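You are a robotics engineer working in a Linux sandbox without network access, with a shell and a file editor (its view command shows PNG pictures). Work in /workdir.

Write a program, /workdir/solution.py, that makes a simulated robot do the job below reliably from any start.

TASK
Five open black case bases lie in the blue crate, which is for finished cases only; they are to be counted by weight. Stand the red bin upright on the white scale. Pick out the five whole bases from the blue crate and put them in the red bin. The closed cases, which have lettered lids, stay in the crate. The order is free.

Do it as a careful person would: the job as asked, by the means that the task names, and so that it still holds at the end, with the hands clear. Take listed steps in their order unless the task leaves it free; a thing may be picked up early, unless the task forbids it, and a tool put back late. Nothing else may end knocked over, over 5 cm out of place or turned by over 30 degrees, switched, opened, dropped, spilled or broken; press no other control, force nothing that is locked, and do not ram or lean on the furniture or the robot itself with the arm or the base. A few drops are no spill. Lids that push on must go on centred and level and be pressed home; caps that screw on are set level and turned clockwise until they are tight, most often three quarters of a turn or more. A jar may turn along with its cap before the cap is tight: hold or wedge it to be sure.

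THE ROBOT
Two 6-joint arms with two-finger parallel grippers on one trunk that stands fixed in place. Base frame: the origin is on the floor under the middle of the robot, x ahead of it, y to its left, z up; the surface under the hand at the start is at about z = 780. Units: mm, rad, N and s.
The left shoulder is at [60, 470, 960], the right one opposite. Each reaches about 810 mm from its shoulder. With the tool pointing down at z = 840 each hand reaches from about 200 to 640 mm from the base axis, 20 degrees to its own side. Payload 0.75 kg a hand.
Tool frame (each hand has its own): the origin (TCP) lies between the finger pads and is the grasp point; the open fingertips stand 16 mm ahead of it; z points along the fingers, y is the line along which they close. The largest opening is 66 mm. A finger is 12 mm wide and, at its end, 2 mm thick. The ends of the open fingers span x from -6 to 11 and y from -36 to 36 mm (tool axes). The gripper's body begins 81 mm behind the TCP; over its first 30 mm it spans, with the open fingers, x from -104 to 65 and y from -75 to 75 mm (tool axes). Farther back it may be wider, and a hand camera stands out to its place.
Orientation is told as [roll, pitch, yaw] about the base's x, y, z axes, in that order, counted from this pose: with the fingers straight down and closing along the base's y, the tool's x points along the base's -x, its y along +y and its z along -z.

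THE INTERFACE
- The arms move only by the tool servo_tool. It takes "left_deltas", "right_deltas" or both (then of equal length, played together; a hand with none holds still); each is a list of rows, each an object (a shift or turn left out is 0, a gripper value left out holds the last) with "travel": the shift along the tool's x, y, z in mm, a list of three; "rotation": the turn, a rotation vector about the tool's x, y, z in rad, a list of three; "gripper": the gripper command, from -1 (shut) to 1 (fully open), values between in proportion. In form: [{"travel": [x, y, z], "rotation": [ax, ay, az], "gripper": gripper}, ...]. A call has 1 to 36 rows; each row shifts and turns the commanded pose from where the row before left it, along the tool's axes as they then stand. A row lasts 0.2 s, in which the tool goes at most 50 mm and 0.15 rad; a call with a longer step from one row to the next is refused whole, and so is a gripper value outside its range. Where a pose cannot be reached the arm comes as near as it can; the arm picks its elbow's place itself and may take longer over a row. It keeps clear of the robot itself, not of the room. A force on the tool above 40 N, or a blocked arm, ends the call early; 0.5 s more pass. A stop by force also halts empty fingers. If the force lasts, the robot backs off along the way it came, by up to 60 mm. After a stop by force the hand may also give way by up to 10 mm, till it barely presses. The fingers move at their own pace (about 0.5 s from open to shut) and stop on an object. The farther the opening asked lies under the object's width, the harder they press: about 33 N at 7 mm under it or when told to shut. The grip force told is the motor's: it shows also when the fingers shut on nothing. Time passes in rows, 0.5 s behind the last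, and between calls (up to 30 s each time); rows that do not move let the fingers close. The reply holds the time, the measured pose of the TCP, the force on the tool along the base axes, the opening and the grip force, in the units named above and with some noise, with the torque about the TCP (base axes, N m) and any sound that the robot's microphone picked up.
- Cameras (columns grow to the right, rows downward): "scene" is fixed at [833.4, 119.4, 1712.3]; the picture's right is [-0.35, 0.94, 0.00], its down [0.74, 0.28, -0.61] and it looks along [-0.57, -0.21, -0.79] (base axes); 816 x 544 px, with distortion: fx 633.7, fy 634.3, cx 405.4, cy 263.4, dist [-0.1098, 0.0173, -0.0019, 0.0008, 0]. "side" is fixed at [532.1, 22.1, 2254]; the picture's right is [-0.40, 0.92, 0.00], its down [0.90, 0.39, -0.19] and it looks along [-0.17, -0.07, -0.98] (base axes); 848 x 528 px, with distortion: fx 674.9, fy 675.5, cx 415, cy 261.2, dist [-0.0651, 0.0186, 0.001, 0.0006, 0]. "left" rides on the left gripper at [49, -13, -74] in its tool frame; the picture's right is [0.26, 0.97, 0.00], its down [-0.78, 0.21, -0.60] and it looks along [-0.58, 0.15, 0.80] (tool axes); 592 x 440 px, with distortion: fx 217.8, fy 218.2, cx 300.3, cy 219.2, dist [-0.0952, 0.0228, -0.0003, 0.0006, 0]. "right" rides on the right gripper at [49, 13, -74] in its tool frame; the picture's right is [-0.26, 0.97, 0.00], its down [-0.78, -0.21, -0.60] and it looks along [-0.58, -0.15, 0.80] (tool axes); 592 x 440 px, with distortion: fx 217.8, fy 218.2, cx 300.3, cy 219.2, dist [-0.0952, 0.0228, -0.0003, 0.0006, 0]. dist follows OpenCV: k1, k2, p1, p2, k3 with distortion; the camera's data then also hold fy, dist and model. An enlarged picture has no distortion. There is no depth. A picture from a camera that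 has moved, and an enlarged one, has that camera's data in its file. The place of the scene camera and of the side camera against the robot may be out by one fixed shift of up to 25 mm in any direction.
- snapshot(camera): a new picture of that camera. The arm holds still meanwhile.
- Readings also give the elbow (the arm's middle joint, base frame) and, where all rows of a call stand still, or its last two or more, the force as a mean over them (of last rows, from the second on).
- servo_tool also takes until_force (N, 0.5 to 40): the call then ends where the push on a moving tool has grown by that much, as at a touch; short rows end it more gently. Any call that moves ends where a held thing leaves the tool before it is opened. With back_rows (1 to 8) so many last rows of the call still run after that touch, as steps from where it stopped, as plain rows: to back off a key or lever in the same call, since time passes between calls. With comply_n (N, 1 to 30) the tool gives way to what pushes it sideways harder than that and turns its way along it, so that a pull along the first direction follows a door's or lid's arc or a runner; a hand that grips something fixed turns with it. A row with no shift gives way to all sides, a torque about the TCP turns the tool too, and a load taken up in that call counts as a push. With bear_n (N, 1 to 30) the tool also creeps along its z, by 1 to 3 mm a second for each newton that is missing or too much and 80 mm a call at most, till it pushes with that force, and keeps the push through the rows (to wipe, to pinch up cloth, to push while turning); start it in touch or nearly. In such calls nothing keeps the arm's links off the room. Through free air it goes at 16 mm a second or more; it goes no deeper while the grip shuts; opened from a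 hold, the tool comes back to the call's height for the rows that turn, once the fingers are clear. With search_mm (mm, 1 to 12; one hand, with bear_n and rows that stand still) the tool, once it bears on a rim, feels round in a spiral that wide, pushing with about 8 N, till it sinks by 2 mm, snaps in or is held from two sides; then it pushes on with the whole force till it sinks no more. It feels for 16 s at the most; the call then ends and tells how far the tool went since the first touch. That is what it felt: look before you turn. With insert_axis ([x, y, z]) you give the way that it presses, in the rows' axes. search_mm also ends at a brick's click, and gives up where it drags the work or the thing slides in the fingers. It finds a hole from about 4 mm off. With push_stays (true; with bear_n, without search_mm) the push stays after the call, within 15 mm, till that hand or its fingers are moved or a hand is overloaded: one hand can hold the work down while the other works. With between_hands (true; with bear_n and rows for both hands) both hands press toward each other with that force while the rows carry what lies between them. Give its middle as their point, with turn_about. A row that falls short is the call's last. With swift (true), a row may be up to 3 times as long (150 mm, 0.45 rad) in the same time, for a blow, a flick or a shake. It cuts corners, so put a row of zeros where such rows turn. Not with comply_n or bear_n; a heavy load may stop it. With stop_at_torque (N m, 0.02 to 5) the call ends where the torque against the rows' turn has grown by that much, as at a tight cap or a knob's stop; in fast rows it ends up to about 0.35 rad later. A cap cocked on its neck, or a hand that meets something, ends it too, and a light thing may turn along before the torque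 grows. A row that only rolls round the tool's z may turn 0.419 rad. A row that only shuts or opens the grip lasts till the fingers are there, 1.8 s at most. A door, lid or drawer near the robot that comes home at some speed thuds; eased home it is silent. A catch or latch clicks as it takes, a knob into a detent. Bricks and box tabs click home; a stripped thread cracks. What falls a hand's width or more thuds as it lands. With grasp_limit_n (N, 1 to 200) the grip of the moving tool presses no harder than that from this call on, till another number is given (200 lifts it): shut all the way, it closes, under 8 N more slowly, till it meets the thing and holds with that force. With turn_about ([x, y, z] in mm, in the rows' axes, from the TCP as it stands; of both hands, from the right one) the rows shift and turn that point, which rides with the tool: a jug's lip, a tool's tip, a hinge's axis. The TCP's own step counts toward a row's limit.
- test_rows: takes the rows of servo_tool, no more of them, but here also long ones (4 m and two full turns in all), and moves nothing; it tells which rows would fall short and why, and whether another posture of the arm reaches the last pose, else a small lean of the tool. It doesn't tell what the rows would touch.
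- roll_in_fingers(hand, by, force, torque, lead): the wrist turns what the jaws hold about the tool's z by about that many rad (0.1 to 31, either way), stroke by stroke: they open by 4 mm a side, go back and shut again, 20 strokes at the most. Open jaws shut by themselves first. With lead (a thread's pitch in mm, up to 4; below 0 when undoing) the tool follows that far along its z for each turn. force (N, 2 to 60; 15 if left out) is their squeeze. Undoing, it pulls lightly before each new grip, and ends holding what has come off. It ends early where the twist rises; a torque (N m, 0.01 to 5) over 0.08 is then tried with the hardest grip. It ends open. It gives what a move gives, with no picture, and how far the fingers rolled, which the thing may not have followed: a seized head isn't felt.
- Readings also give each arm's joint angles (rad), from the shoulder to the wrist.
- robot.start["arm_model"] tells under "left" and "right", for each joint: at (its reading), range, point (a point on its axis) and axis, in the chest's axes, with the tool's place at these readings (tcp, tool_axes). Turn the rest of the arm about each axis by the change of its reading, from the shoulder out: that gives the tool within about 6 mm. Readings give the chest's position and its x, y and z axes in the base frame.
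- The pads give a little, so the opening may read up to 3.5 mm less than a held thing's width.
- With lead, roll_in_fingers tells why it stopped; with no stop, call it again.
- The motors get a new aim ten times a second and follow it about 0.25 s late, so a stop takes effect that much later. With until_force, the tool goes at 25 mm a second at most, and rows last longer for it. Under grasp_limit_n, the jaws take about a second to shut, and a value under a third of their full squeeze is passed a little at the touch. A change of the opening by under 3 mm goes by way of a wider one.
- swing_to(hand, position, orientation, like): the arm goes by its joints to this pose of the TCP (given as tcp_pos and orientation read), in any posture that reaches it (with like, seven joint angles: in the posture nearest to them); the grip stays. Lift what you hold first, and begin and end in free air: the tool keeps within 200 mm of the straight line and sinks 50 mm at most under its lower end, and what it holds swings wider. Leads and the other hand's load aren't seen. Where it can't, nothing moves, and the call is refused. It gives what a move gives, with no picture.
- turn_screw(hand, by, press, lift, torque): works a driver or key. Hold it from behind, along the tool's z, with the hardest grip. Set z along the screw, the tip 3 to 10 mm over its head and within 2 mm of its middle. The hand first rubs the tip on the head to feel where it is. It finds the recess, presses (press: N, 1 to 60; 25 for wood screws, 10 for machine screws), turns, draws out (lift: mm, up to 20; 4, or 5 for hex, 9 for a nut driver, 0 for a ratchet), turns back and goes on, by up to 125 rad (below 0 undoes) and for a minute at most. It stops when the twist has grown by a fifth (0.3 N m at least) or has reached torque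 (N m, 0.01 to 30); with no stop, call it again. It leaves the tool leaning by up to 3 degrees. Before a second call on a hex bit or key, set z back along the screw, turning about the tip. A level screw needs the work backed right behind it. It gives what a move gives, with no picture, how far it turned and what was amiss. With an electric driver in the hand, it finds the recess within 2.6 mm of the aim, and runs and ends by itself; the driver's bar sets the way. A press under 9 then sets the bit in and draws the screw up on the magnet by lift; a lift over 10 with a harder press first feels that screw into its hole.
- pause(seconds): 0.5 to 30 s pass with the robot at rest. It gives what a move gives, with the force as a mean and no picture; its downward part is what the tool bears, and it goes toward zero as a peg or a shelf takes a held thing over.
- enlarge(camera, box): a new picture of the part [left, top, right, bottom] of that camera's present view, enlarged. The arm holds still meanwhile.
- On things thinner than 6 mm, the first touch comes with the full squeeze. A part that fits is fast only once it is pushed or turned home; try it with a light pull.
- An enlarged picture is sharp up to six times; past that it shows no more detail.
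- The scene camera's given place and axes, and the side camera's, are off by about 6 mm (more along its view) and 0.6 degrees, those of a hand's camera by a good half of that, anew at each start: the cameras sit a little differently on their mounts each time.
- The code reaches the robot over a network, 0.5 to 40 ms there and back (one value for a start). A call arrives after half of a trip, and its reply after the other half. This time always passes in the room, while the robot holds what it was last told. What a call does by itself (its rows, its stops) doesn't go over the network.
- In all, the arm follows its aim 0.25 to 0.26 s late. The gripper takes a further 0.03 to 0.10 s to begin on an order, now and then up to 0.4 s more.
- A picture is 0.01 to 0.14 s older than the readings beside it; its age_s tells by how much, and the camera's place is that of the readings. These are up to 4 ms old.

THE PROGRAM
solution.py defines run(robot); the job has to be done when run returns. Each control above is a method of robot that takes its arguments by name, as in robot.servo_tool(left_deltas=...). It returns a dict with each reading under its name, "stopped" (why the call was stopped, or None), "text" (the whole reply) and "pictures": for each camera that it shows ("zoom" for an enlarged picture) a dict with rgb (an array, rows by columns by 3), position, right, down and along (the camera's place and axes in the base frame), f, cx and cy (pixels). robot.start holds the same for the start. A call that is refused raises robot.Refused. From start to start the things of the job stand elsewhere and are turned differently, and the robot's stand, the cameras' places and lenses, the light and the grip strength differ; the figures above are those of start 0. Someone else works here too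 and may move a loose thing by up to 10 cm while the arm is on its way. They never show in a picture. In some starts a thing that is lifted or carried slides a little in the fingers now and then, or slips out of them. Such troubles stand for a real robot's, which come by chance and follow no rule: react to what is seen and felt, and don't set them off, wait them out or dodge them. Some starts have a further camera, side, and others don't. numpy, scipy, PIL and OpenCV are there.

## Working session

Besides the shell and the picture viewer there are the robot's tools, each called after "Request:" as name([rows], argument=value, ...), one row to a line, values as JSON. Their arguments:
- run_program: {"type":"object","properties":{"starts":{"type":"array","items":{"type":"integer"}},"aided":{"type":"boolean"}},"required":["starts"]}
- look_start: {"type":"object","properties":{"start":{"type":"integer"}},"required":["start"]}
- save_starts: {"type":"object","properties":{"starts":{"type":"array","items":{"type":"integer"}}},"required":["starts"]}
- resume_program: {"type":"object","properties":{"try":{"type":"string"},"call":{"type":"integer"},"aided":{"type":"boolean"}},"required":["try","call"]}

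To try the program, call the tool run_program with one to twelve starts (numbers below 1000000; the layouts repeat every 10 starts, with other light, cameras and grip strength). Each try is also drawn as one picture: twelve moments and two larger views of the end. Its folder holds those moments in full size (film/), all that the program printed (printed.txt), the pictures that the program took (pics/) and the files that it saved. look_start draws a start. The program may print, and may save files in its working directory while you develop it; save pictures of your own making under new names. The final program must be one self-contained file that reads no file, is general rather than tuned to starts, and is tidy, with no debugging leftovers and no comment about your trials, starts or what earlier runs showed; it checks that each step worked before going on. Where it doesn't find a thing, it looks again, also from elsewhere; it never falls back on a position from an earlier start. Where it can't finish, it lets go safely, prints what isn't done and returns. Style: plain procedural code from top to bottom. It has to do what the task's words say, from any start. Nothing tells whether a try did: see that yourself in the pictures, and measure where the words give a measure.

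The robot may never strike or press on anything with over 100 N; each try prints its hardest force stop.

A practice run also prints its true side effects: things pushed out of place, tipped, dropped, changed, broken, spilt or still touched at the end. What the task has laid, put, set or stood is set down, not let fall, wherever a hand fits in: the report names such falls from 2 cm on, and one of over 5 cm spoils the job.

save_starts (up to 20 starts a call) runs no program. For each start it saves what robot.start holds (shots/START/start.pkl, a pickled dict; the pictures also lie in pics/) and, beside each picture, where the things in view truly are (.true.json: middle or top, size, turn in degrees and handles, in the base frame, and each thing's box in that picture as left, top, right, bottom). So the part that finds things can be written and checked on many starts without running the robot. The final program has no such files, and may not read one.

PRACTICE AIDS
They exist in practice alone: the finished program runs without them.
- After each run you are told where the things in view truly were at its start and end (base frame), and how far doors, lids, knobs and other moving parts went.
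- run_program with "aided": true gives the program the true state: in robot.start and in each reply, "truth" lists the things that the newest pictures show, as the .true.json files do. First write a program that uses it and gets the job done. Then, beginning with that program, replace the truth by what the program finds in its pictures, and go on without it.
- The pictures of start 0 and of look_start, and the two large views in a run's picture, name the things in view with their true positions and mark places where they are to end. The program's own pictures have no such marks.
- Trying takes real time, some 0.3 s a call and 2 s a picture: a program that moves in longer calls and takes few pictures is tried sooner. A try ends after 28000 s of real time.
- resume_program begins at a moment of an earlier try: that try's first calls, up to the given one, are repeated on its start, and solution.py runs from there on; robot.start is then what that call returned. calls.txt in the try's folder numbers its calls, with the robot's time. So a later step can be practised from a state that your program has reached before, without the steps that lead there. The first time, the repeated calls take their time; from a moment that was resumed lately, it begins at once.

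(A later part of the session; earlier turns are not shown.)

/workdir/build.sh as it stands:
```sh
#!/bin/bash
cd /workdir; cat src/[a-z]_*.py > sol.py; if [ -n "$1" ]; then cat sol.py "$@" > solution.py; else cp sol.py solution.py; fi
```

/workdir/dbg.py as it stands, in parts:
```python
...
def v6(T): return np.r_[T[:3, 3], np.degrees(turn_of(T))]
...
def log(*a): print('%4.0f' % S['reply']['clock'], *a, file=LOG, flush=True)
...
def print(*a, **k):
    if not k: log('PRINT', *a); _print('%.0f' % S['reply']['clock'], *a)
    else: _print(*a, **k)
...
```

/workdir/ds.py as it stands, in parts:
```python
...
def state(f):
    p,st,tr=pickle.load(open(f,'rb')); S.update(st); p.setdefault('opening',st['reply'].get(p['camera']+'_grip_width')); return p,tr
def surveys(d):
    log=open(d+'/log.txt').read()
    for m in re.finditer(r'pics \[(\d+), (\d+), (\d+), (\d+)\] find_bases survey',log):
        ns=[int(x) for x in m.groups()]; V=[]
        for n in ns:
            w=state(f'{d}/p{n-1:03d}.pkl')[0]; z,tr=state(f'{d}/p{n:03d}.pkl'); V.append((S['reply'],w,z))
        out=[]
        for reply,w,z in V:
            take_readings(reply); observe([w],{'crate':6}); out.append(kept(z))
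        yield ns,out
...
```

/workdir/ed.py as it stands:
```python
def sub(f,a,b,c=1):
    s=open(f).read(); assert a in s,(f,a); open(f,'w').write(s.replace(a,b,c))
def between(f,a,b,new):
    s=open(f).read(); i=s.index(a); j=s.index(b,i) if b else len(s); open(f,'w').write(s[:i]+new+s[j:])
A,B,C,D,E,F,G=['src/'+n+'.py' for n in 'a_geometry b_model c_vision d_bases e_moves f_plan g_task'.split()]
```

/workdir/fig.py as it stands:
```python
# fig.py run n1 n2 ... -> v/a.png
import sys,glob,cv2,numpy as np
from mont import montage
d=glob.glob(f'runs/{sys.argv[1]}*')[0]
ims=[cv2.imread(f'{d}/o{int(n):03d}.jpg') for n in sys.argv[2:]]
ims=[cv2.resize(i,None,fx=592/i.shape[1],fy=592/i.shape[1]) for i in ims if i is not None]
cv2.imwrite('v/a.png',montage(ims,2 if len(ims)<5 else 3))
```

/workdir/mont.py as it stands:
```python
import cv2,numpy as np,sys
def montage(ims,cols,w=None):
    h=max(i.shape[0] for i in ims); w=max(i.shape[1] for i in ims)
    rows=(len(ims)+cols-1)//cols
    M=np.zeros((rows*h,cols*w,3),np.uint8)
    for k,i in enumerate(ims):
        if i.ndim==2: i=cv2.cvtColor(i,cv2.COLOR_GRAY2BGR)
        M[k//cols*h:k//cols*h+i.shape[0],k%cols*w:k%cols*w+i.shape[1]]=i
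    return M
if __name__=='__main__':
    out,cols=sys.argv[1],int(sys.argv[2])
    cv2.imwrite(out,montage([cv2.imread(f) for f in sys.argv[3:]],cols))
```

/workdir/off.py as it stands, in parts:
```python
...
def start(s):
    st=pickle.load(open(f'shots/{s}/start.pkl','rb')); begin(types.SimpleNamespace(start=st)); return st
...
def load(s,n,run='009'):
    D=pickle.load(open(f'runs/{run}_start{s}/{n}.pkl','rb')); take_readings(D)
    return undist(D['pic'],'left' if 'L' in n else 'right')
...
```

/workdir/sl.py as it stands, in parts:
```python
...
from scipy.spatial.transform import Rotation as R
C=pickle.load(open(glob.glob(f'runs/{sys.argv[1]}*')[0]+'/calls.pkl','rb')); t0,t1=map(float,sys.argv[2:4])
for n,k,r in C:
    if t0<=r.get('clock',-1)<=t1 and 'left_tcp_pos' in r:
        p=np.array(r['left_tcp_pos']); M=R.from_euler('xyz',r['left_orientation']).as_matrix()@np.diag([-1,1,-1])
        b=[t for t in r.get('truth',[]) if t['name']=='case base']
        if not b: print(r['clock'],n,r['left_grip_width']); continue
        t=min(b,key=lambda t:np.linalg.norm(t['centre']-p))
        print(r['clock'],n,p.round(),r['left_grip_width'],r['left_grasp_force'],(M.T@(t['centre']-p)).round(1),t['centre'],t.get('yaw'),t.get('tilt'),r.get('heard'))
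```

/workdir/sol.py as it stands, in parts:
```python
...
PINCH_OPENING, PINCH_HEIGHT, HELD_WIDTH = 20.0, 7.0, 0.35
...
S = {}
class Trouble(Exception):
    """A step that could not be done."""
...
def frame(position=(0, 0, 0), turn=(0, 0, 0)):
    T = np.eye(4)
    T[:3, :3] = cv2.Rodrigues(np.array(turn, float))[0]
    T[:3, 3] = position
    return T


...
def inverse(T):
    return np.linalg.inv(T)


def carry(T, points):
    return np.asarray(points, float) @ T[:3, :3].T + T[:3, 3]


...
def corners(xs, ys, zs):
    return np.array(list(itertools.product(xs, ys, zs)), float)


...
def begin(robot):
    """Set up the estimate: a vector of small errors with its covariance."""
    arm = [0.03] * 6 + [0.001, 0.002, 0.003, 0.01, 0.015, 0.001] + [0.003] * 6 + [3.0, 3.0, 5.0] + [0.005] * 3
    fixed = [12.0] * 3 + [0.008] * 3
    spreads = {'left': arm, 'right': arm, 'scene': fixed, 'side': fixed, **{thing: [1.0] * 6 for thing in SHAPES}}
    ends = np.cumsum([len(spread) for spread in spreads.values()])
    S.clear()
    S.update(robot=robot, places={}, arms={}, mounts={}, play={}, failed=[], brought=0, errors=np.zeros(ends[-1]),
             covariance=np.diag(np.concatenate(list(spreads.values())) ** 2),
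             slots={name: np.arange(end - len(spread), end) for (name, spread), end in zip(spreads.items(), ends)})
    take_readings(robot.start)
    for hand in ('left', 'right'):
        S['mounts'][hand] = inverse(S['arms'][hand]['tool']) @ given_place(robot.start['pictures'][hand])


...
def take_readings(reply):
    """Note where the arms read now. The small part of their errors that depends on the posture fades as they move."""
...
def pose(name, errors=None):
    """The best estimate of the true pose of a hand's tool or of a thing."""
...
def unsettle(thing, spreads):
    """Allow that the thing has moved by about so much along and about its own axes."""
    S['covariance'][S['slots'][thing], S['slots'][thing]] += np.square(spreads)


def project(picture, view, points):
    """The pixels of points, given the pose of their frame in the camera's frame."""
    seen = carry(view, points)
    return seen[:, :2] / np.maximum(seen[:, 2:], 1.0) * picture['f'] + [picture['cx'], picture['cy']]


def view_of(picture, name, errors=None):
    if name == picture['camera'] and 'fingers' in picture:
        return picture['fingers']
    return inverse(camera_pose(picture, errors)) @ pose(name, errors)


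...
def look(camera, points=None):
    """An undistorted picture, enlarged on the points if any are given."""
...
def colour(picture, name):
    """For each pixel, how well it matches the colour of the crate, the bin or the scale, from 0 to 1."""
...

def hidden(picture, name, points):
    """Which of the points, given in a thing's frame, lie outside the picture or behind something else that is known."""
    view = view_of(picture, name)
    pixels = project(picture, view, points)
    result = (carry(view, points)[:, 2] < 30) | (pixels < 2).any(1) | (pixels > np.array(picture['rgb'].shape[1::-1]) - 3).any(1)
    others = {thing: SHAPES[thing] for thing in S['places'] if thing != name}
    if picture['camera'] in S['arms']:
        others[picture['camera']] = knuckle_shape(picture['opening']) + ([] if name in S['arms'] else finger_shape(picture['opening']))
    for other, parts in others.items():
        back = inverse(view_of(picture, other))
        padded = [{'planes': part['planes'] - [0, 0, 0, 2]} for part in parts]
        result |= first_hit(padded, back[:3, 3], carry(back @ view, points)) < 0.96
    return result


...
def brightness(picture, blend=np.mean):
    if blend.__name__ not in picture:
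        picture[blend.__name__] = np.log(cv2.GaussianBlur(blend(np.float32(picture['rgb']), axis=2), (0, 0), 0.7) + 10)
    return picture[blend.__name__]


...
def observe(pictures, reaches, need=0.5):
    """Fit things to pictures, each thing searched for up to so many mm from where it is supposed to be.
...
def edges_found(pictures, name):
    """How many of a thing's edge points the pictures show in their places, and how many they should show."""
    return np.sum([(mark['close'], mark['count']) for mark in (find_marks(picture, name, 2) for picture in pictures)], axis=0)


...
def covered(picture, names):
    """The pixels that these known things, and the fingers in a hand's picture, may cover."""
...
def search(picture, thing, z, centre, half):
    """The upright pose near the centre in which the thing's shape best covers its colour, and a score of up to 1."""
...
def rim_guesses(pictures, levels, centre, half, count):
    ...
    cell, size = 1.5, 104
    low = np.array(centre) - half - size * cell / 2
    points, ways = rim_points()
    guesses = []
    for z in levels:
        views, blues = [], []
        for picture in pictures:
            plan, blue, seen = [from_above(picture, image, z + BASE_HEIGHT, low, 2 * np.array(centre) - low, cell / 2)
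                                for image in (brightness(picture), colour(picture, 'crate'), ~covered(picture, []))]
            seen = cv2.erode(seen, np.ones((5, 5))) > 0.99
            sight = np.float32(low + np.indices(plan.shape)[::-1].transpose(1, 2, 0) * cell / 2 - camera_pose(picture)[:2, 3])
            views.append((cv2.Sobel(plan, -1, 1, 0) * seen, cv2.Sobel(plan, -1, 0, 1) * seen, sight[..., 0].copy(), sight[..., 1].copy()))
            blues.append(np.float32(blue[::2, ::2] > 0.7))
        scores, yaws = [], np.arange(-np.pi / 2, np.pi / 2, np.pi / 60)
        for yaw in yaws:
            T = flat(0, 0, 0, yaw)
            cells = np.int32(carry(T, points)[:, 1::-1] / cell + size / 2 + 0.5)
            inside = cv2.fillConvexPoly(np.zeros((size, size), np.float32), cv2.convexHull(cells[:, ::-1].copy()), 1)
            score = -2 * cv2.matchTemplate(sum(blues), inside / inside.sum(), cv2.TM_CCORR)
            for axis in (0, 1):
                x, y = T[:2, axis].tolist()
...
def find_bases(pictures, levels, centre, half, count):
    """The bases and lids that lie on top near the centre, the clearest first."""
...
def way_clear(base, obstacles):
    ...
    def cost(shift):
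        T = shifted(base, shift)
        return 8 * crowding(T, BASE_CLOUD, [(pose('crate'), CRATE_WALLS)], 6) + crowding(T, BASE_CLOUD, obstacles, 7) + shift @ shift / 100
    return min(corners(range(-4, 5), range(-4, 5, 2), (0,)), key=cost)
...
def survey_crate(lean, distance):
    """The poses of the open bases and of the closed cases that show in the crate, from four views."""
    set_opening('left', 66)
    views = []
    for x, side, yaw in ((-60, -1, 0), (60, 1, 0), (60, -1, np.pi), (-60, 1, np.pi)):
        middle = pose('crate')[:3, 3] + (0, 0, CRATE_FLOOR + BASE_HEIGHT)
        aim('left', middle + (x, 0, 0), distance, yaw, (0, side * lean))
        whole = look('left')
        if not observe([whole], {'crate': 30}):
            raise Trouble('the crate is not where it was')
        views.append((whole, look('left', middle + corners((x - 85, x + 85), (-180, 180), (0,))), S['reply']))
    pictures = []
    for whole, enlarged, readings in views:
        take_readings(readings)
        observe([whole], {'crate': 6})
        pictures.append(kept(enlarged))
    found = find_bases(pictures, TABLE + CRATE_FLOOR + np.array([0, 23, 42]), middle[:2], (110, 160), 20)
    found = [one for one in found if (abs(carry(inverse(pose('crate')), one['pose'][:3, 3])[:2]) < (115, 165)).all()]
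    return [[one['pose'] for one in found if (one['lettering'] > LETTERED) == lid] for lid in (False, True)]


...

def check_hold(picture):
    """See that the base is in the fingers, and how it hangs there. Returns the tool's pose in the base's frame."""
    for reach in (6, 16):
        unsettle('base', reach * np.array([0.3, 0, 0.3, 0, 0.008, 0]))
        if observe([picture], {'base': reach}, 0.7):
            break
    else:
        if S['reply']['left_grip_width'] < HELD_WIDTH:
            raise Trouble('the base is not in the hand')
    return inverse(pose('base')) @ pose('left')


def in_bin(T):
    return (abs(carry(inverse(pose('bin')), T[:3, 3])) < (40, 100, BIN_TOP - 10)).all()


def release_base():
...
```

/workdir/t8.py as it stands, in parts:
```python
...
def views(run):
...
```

View /workdir/v/a.png

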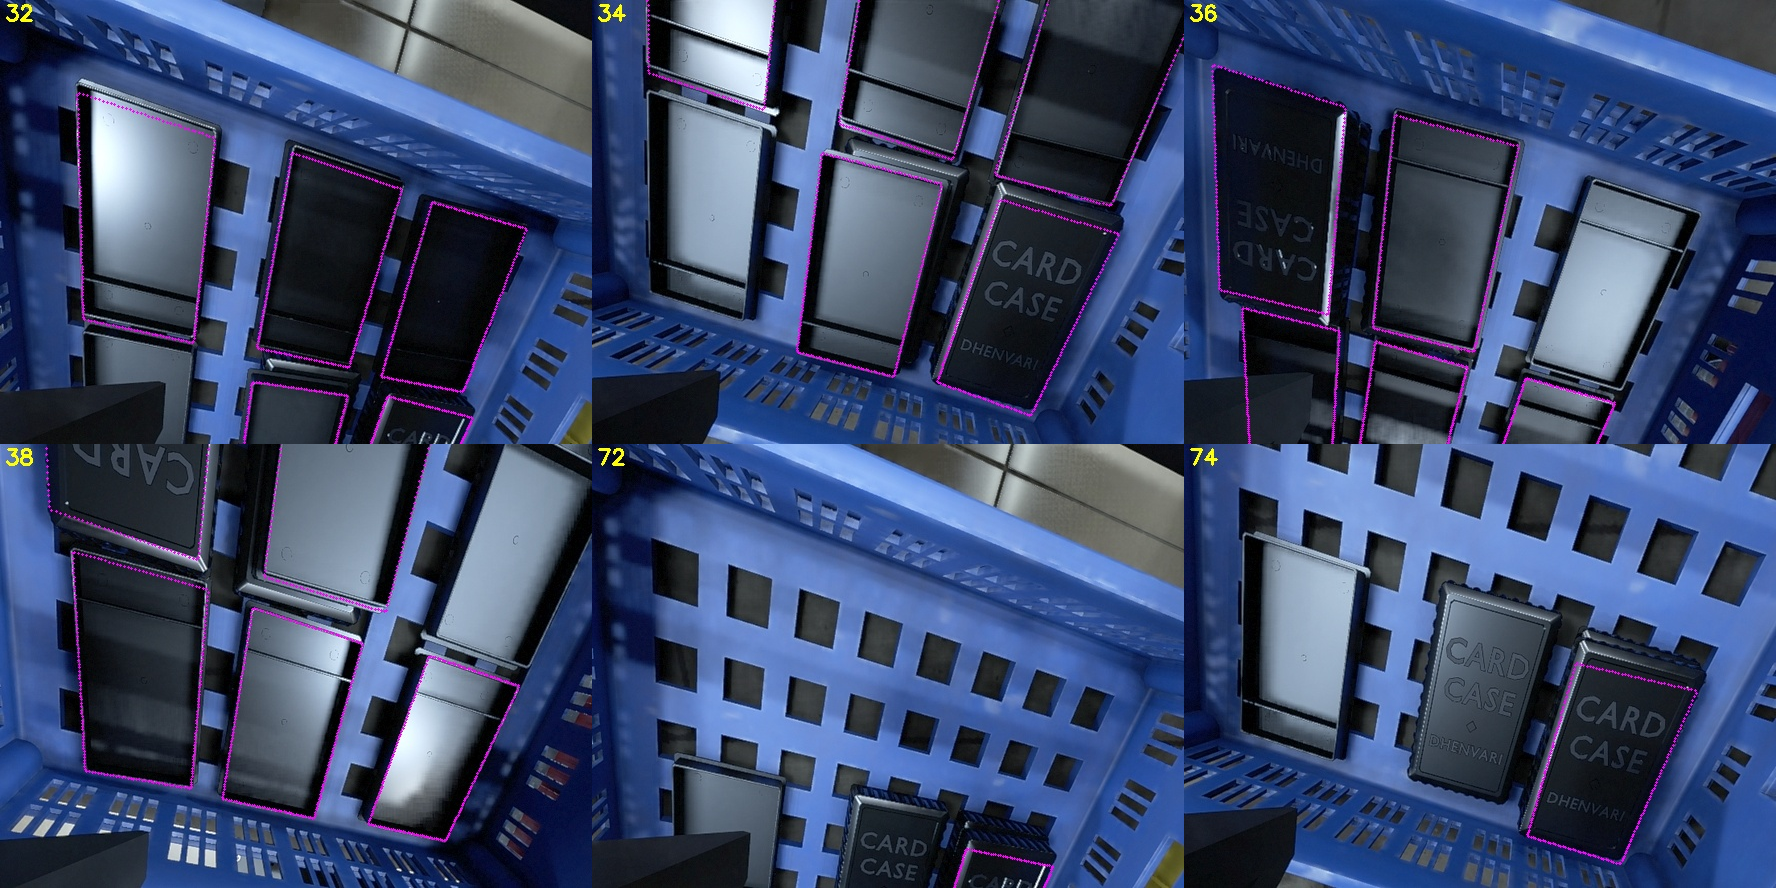

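```bash
cd /workdir && for d in runs/01[56]*; do echo $d $(grep -E 'check_hold' $d/log.txt | python3 -c "
import sys,re
o=[]
for l in sys.stdin:
    m=re.search(r'd\[(.*?)\].*TE\[(.*?)\]',l)
    if m:
        d=[float(x) for x in m.group(1).split()]; e=[float(x) for x in m.group(2).split()]; o.append('%.0f/%.0f'%(d[2],e[2]))
    else: o.append('NO')
print(' '.join(o))"); done; for d in runs/01[56]*; do echo $d $(grep -E 'confirm<carry' $d/log.txt | grep scene| python3 -c "
import sys,re
o=[]
for l in sys.stdin:
    m=re.search(r'at\[(.*?)\].*TE\[(.*?)\] t(\S+)',l)
    if m:
        d=[float(x) for x in m.group(1).split()]; e=[float(x) for x in m.group(2).split()]; o.append('%.0f/%.0f/t%.0f,%s'%(d[2],e[2],d[4],m.group(3)))
    else: o.append('NO')
print(' '.join(o))"); done
cat > bl.py <<'E'
import sys,glob,re
from ds import *
start(0)
for d in sorted(glob.glob('runs/01[3-9]*')):
    ns,P=next(surveys(d)); C=pose('crate'); o=[]
    for nm,pts in (('B',corners(range(30,90,5),range(-125,-95,3),(14,))),('A',corners(range(-95,-45,5),range(-125,-95,3),(14,))),('floor',corners(range(-100,100,3),(-170,-55,-50),(12,)))):
        v=[]
        for p in P:
            k=~hidden(p,'crate',pts); u=project(p,view_of(p,'crate'),pts[k]).astype(int)
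            if len(u)<20: continue
            r,g,b=cv2.GaussianBlur(p['rgb'].astype(np.float32),(0,0),.7)[u[:,1],u[:,0]].T
            v.append('%d/%d'%(np.median(b-.6*r-.4*g),100*np.median((b-r)/(b+10))))
        o.append(nm+' '+' '.join(v))
    print(d[5:],*o,sep=' | ')
E
python3 bl.py
```

```text
runs/015_start12 1/-2 -0/-4 0/-3 1/-3 NO -5/-4 -0/-3 1/-1 -4/-4 -0/-3 0/0 -1/-3 NO NO -0/-2 -0/-3 -0/-2
runs/015_start15 1/-1 -1/-1 0/-1 1/-2 0/-1 0/-2 -1/-1 -4/-2 -0/-2 0/-0 -1/-1 0/-1 0/-2 0/-2 0/-2
runs/015_start16 -1/-2 -0/-1 0/-2 0/-0 -1/-2 -0/-1 2/-1 -1/-1 -0/-1 1/-2 -0/-0 0/-2 0/-2 0/-1 -0/-1
runs/015_start17 1/-2 0/-4 0/-3 1/-2 -0/-3 0/-3 -0/0 -1/-4 -0/-3 -1/-1 -1/-3 -0/-2 1/-2 -0/-3 0/-2
runs/016_start18 1/-2 -0/-2 0/-2 -1/-0 -4/-1 -0/-1 0/-0 -3/-2 -0/-2 -0/-3 -4/-0 -1/-1 0/-2 -5/4
runs/016_start19 2/-2 -1/-3 0/-2 2/-2 0/-3 0/-3 2/-1 -0/-3 0/-3 1/-1 NO NO -8/-3 1/-3 0/-2 0/-3
runs/016_start20 0/-1 -0/-3 0/-2 0/-1 -0/-3 0/-3 0/-0 -1/-3 -0/-2 2/-1 -1/-3 -0/-2 -0/-2 0/-3 0/-3
runs/016_start21 1/-2 -0/-4 0/-4 1/-2 -3/-5 -0/-4 1/-1 -2/-4 -0/-4 3/-0 -0/-3 -0/-1
runs/016_start23 1/2 -2/-3 0/-2 -2/1 -1/-3 -0/-1 0/0 1/4 -8/-1 -0/-0 -0/-2 0/-1 2/0 -1/-1 0/-0
runs/016_start24 0/-3 -0/0 -1/-1 1/-3 -0/-0 0/-1 0/0 -3/-1 -0/-1 1/-2 0/-0 0/-1 0/-2 0/-1 -0/-0
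runs/015_start12 815/1/t3,3 815/0/t3,1 807/0/t0,1
runs/015_start15 818/0/t2,3 820/2/t1,2 817/1/t1,1 816/1/t2,1 808/1/t1,1
runs/015_start16 814/-2/t2,3 818/-2/t2,0 808/-6/t1,1
runs/015_start17 816/-2/t2,3 816/-4/t1,2 814/-4/t0,1 815/-5/t2,0 807/-2/t1,0
runs/016_start18 818/0/t3,2 820/-0/t1,0 813/6/t2,2 817/1/t1,1 809/-1/t1,2
runs/016_start19 814/-3/t1,2 816/-7/t2,1 818/-5/t1,1 818/-5/t1,2 809/-4/t1,0
runs/016_start20 816/-2/t2,3 818/-3/t1,1 818/-3/t2,0 818/-4/t1,1 809/-3/t1,0
runs/016_start21 814/-1/t2,3 817/-2/t1,1 813/-4/t2,1 815/-4/t2,1 808/-4/t1,2
runs/016_start23 816/-2/t1,2 818/-4/t1,1 815/-3/t4,1 820/-4/t0,2 812/-2/t0,1
runs/016_start24 815/-0/t3,4 818/-2/t1,2 817/-2/t1,1 814/4/t1,4 810/1/t0,3
013_start1 | B 18/22 29/21 28/15 26/21 | A 25/19 2/1 | floor 68/53 62/44 70/45 62/46
013_start3 | B 10/18 18/17 19/14 18/17 | A 16/15 -5/-4 | floor 48/51 46/47 48/43 49/44
014_start3 | B 9/18 19/17 19/15 17/17 | A 16/15 -2/-1 | floor 48/50 49/47 50/44 47/44
014_start4 | B 17/12 14/9 18/14 | A 13/11 -6/-3 | floor 38/52 35/44 37/46 34/44
015_start12 | B 10/6 4/1 13/9 | A 11/9 -12/-9 | floor 45/48 41/39 43/41 38/39
015_start15 | B 7/9 10/6 5/2 10/7 | A 7/5 -13/-10 | floor 50/48 41/37 43/41 40/38
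015_start16 | B 20/22 29/18 20/12 31/20 | A 25/18 2/1 | floor 52/56 44/47 45/49 45/46
015_start17 | B 15/10 9/5 16/11 | A 13/11 2/1 | floor 40/51 37/44 41/46 38/44
016_start18 | B 12/12 12/7 6/2 15/9 | A 11/7 -12/-12 | floor 68/53 36/41 47/43 37/41
016_start19 | B 17/20 26/17 21/12 27/18 | A 23/16 1/0 | floor 54/54 41/46 43/49 45/46
016_start20 | B 17/23 28/19 24/15 29/20 | A 23/19 1/1 | floor 53/56 46/48 49/51 53/47
016_start21 | B 42/28 41/25 40/28 | A 36/28 27/16 | floor 62/61 56/54 59/56 57/54
016_start23 | B 4/8 6/7 3/4 6/6 | A 4/5 -15/-11 | floor 33/46 30/41 33/41 34/39
016_start24 | B 13/18 19/12 13/8 21/14 | A 15/14 -5/-4 | floor 47/53 49/40 45/42 49/41
```

```bash
cd /workdir && cat > sl2.py <<'E'
# true sinking of the held base, relative to the corrected tool pose, call by call
import sys,glob
from ds import *
start(0)
for a in sys.argv[1:]:
  for d in sorted(glob.glob(f'runs/{a}*')):
    C=pickle.load(open(d+'/calls.pkl','rb')); state(sorted(glob.glob(d+'/p*.pkl'))[-1]); out=[]; ref=None
    for n,k,r in C:
        if 'left_tcp_pos' not in r or n=='start': continue
        held=r['left_grasp_force']>10 and r['left_grip_width']>0.2
        if not held:
            if ref is not None and r.get('stopped'): out[-1].append('OUT')
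            ref=None; continue
        b=[t for t in r.get('truth',[]) if t['name']=='case base']
        if not b: continue
        take_readings(r); T=pose('left'); t=min(b,key=lambda t:np.linalg.norm(t['centre']-carry(T,(0,0,5))))
        v=carry(inverse(T),t['centre'])
        if ref is None: ref=v; out.append([]); last=T; path=0; prev=v
        path+=np.linalg.norm((T-last)[:3,3]); last=T
        if np.linalg.norm(v-prev)>2.8 and np.linalg.norm(v-ref)<40: out[-1].append('%.0fmm:%s'%(path,(v-ref).round().astype(int).tolist()))
        prev=v
    print(d[5:],' | '.join(' '.join(o) for o in out).replace(', ',','))
E
python3 sl2.py 014 015 016
```

```text
014_start3 410mm:[9,-3,-7] | 341mm:[-8,-7,-1] | 211mm:[1,-1,-2] 401mm:[9,-2,-6] | 298mm:[7,-4,-6] | 344mm:[10,-4,-6]
014_start4 385mm:[4,-2,0] | 411mm:[5,-2,1] | 338mm:[-3,-7,1] | 404mm:[-3,-6,2] | 296mm:[4,-2,-1]
015_start12 409mm:[13,7,-5] | 378mm:[12,7,0] | 325mm:[1,-12,2] | 393mm:[0,-11,-3] |  | 
015_start15 370mm:[-5,5,2] | 400mm:[-4,5,0] | 319mm:[4,5,3] | 387mm:[4,5,1] | 291mm:[-5,6,1]
015_start16 382mm:[-2,4,3] | 399mm:[-1,0,2] |  | 361mm:[-4,3,3] | 
015_start17 552mm:[1,4,-1] | 409mm:[3,1,-1] 578mm:[3,4,-1] | 403mm:[-6,-1,1] 577mm:[-6,1,2] | 333mm:[-5,-1,0] 502mm:[-3,3,1] | 465mm:[2,1,0]
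016_start18 382mm:[1,3,-1] | 407mm:[5,3,0] 577mm:[6,0,3] | 404mm:[6,0,-1] |  | 145mm:[2,1,5] 247mm:[3,4,6] | 193mm:[3,1,6] 366mm:[5,4,10] OUT
016_start19  |  |  | 552mm:[-1,2,8] | 
016_start20 373mm:[-6,5,2] | 403mm:[-6,5,1] | 400mm:[2,7,-1] | 325mm:[3,7,0] | 291mm:[-7,5,0]
016_start21  | 318mm:[-4,0,2] | 382mm:[-5,0,0] | 
016_start23 401mm:[-6,-8,-1] | 415mm:[-7,-4,2] 587mm:[-5,-2,1] | 340mm:[-5,-3,4] | 295mm:[4,-3,-4] | 305mm:[-5,-6,-2]
016_start24 382mm:[6,-2,-2] | 409mm:[7,-1,-1] | 399mm:[-2,-9,3] | 297mm:[6,-1,-2] | 362mm:[7,-1,-2]
```

```bash
cd /workdir && grep -h check_hold runs/016_start18/log.txt runs/016_start19/log.txt runs/015_start12/log.txt | cut -c1-60 | awk '{printf "%s ", $3}'; python3 fig.py 016_start18 74 75; cp v/a.png v/b1.png; python3 fig.py 016_start19 66 67;  cp v/a.png v/b2.png; python3 fig.py 015_start12 46 47; cp v/a.png v/b3.png; python3 -c "
import cv2,numpy as np
cv2.imwrite('v/a.png',np.concatenate([cv2.imread(f'v/b{i}.png')[:444] for i in (1,2,3)]))"
```

```text
42 43 44 50 51 52 58 59 60 66 67 68 74 75 42 43 44 50 51 52 58 59 60 66 67 67 68 74 75 76 38 39 40 46 47 47 48 54 55 56 62 63 64 64 70 71 72 
```

View /workdir/v/a.png

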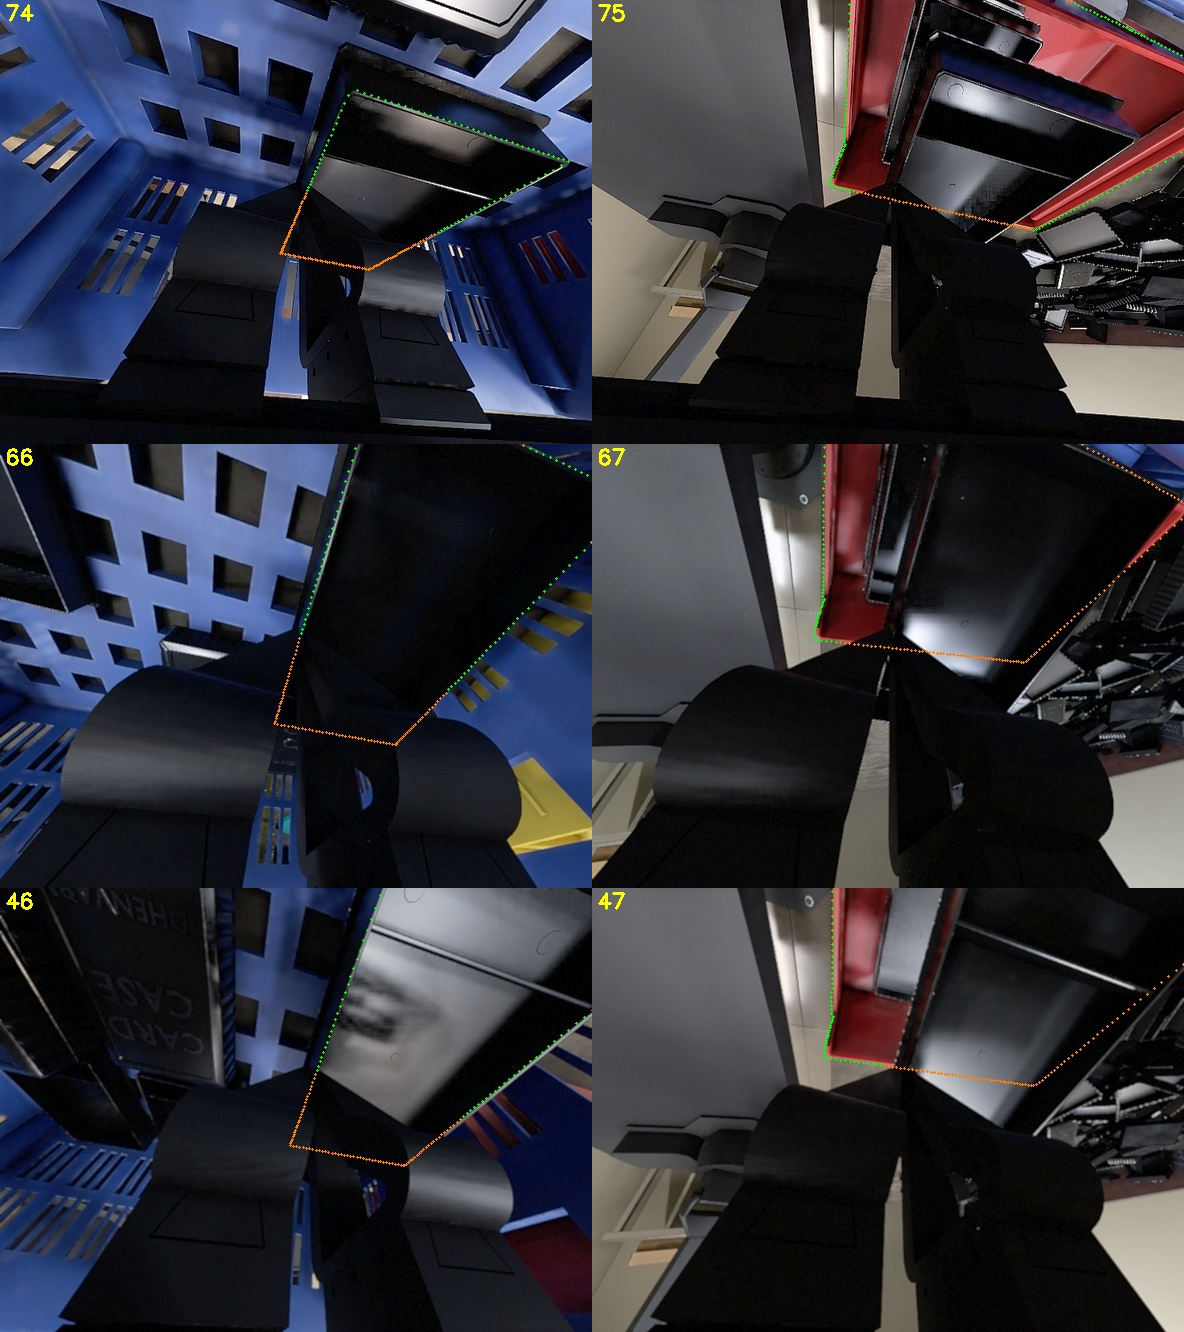

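```bash
cd /workdir && cat > p4.py <<'E'
from ed import *
sub(C,'''def hidden(picture, name, points):''','''def blueness(picture):
    """For each pixel that has the crate's hue, how deep its blue is. The bases' gloss can look bluish too, but paler."""
    r, _, b = cv2.GaussianBlur(picture['rgb'].astype(np.float32), (0, 0), 0.7).transpose(2, 0, 1)
    return (b - r) / (b + 10) * (colour(picture, 'crate') > 0.5)


def hidden(picture, name, points):''')
sub(D,"(brightness(picture), colour(picture, 'crate'), ~covered(picture, []))","(brightness(picture), blueness(picture), ~covered(picture, []))")
sub(D,"blue[::2, ::2] > 0.7","blue[::2, ::2] > S['blue'] - 0.17")
sub(B,"brought=0, ","brought=0, blue=0.55, ")
sub(G,"""        views.append((whole, look(""","""        blues = blueness(whole)
        S['blue'] = np.median(blues[blues > 0])
        views.append((whole, look(""")
E
python3 p4.py && ./build.sh dbg.py && cat > t11.py <<'E'
import sys,time
from ds import *
start(0)
for a in sys.argv[1:]:
    r,k=a.split(':'); d=glob.glob(f'runs/{r}')[0]
    for i,(ns,P) in enumerate(surveys(d)):
        if str(i) not in k: continue
        C=pose('crate'); t=time.time(); b=blueness(pickle.load(open(f'{d}/p{ns[-1]-1:03d}.pkl','rb'))[0]); S['blue']=np.median(b[b>0])
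        F=find_bases(P,792+np.array([0,23,42]),C[:2,3],(110,160),20)
        print(a,i,round(time.time()-t),'blue %.2f'%S['blue'],[(*v6(inverse(C)@f['pose'])[:3].round().astype(int).tolist(),round(float(f['score']),2),round(1000*min(1,f['lettering']))) for f in F],flush=True)
E
python3 t11.py 016_start21:012 & python3 t11.py 016_start23:0 015_start15:0 016_start18:02; wait
```

```text
016_start21:012 0 26 blue 0.69 [(-63, -109, 10, 1.73, 4), (-69, 9, 9, 1.61, 6), (63, -108, 12, 1.45, 2), (66, 11, 32, 1.27, 3), (-69, 109, 11, 0.99, 15), (59, 122, 30, 0.74, 91)]
016_start23:0 0 28 blue 0.60 [(-63, -108, 12, 2.05, 3), (66, -110, 8, 1.65, 3), (66, 11, 33, 1.65, 4), (-69, 9, 11, 1.3, 7), (61, 122, 30, 0.66, 119), (-67, 107, 18, 0.6, 15)]
015_start15:0 0 28 blue 0.64 [(66, -111, 8, 2.02, 2), (-69, 9, 7, 1.9, 6), (67, 11, 33, 1.77, 4), (-63, -112, 6, 1.24, 3), (-68, 110, 9, 1.2, 15), (61, 123, 29, 0.93, 89)]
016_start21:012 1 39 blue 0.67 [(66, -110, 5, 2.19, 2), (67, 123, 27, 0.7, 92)]
016_start18:02 0 21 blue 0.66 [(67, -111, 8, 2.21, 2), (-64, -113, 4, 1.6, 3), (-71, 8, 4, 1.59, 6), (68, 11, 33, 1.24, 4), (-69, 111, 5, 1.02, 14)]
016_start21:012 2 45 blue 0.70 [(66, -111, 6, 2.09, 4), (58, 121, 30, 0.68, 51), (55, 22, 21, 0.53, 49)]
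016_start18:02 2 31 blue 0.62 [(64, 123, 30, 0.95, 53), (56, 25, 16, 0.37, 56)]
```

```bash
cd /workdir && cat > p5.py <<'E'
from ed import *
sub(D,"S['blue'] - 0.17","S['blue'] - 0.26")
sub(B,"blue=0.55","blue=0.65")
sub(F,"CRATE_WALLS)], 6) +","CRATE_WALLS)], 3.2) +")
between(G,"def check_hold","def in_bin",'''def check_hold(picture):
    """See that the base is in the fingers, and how far it has slid there. Returns the tool's pose in the base's frame."""
    unsettle('base', (2, 0, 2, 0, 0.03, 0))
    tries = [(0, S['errors'], S['covariance'])]
    for sunk in (0, 4, 8, 12):
        S['errors'], S['covariance'] = tries[0][1].copy(), tries[0][2].copy()
        S['errors'][S['slots']['base'][2]] -= sunk
        if observe([picture], {'base': 3}, 0.7):
            tries.append((np.divide(*edges_found([picture], 'base')) - sunk / 150, S['errors'], S['covariance']))
    seen, S['errors'], S['covariance'] = max(tries, key=lambda one: one[0])
    if not seen and S['reply']['left_grip_width'] < HELD_WIDTH:
        raise Trouble('the base is not in the hand')
    return inverse(pose('base')) @ pose('left')


''')
E
python3 p5.py && ./build.sh dbg.py && cat > th.py <<'E'
import sys,glob,re
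from ds import *
import sol
start(0)
def TE(tr):
    cr=[t for t in tr if 'crate' in t['name']]; c=[t for t in tr if t['name']=='case base']
    if cr: TE.c=np.array(cr[0]['centre'])-(0,0,85)
    mid=carry(inverse(pose('crate'))@pose('base'),(0,0,11))+TE.c
    t=min(c,key=lambda t:np.linalg.norm(mid-t['centre'])); return mid-t['centre']
for a in sys.argv[1:]:
  for d in sorted(glob.glob(f'runs/{a}*')):
    ns=sorted({int(n) for n in re.findall(r'pic (\d+) left check_hold',open(d+'/log.txt').read())}); o=''; last=-9
    for n in ns:
        p,tr=state(f'{d}/p{n:03d}.pkl')
        if n>last+1: o+=' |'
        else: S['errors'][S['slots']['base']]=keep
        last=n
        g=check_hold(p); keep=S['errors'][S['slots']['base']].copy(); c,k=edges_found([p],'base')
        o+=' %.0f/%.0f%s'%(22-carry(g,(2.8,0,16))[2],TE(tr)[2],'' if c>.85*k else '(%d%%)'%(100*c/k))
    print(d[5:],o,flush=True)
E
python3 th.py 015 016
```

```text
015_start12  | 16/-2 15/-4 15/-3 | 16/-3 12/-5 13/-4 | 16/-1 12/-4 12/-3 | 14/-0(78%) 13/-3 13/-3 | 15/-2(81%) 15/-3 15/-2
015_start15  | 16/-1 15/-1 15/-1 | 16/-2 16/-1 17/-2 | 14/-1 11/-2 11/-1 | 14/-0(81%) 13/-1 13/-1 | 16/-2(76%) 16/-2(77%) 16/-3(77%)
015_start16  | 14/-2 14/-1 14/-2 | 15/-0(76%) 14/-2 14/-1 | 15/-1(83%) 14/-1 14/-1(72%) | 16/-2 16/-0 16/-2 | 16/-2 16/-1 16/-1
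015_start17  | 16/-2 16/-3 16/-3 | 16/-2 16/-3 16/-3 | 14/0(75%) 13/-4 13/-3 | 12/-1(80%) 12/-4 12/-3 | 16/-1 16/-2(82%) 16/-2
016_start18  | 16/-2 15/-2 16/-2 | 14/-0(76%) 12/-1 12/-1 | 15/-0(81%) 13/-2(82%) 13/-2 | 15/-3(84%) 12/-0 12/-1 | 15/-2 4/-2
016_start19  | 17/-2 16/-3 16/-2 | 17/-2 17/-3 17/-3 | 16/-1 16/-3 16/-3 | 15/-1 7/-3 7/-3 | 16/-3(75%) 16/-2(81%) 16/-3
016_start20  | 15/-1 15/-3 15/-2 | 15/-1 15/-3 15/-3 | 15/-0(80%) 13/-3 13/-2 | 16/-1 15/-3 15/-2 | 16/-2(79%) 16/-3(83%) 16/-3
016_start21  | 16/-1 16/-4 16/-5 | 15/-2 13/-5 13/-4 | 16/-1 14/-4 14/-4 | 18/-0 17/-3 17/-1
016_start23  | 14/1(73%) 13/-4(79%) 14/-2 | 14/1 13/-3 13/-1 | 14/0(74%) 10/-2(84%) 10/-2 | 15/-0(83%) 15/-2 15/-1 | 16/0 16/-1 16/-0
016_start24  | 15/-3 15/0 15/-1 | 16/-3 16/-0 16/-1 | 15/0(79%) 13/-1 13/-1 | 16/-2(82%) 17/-0(83%) 17/-1 | 16/-2 16/-1 16/-0
```

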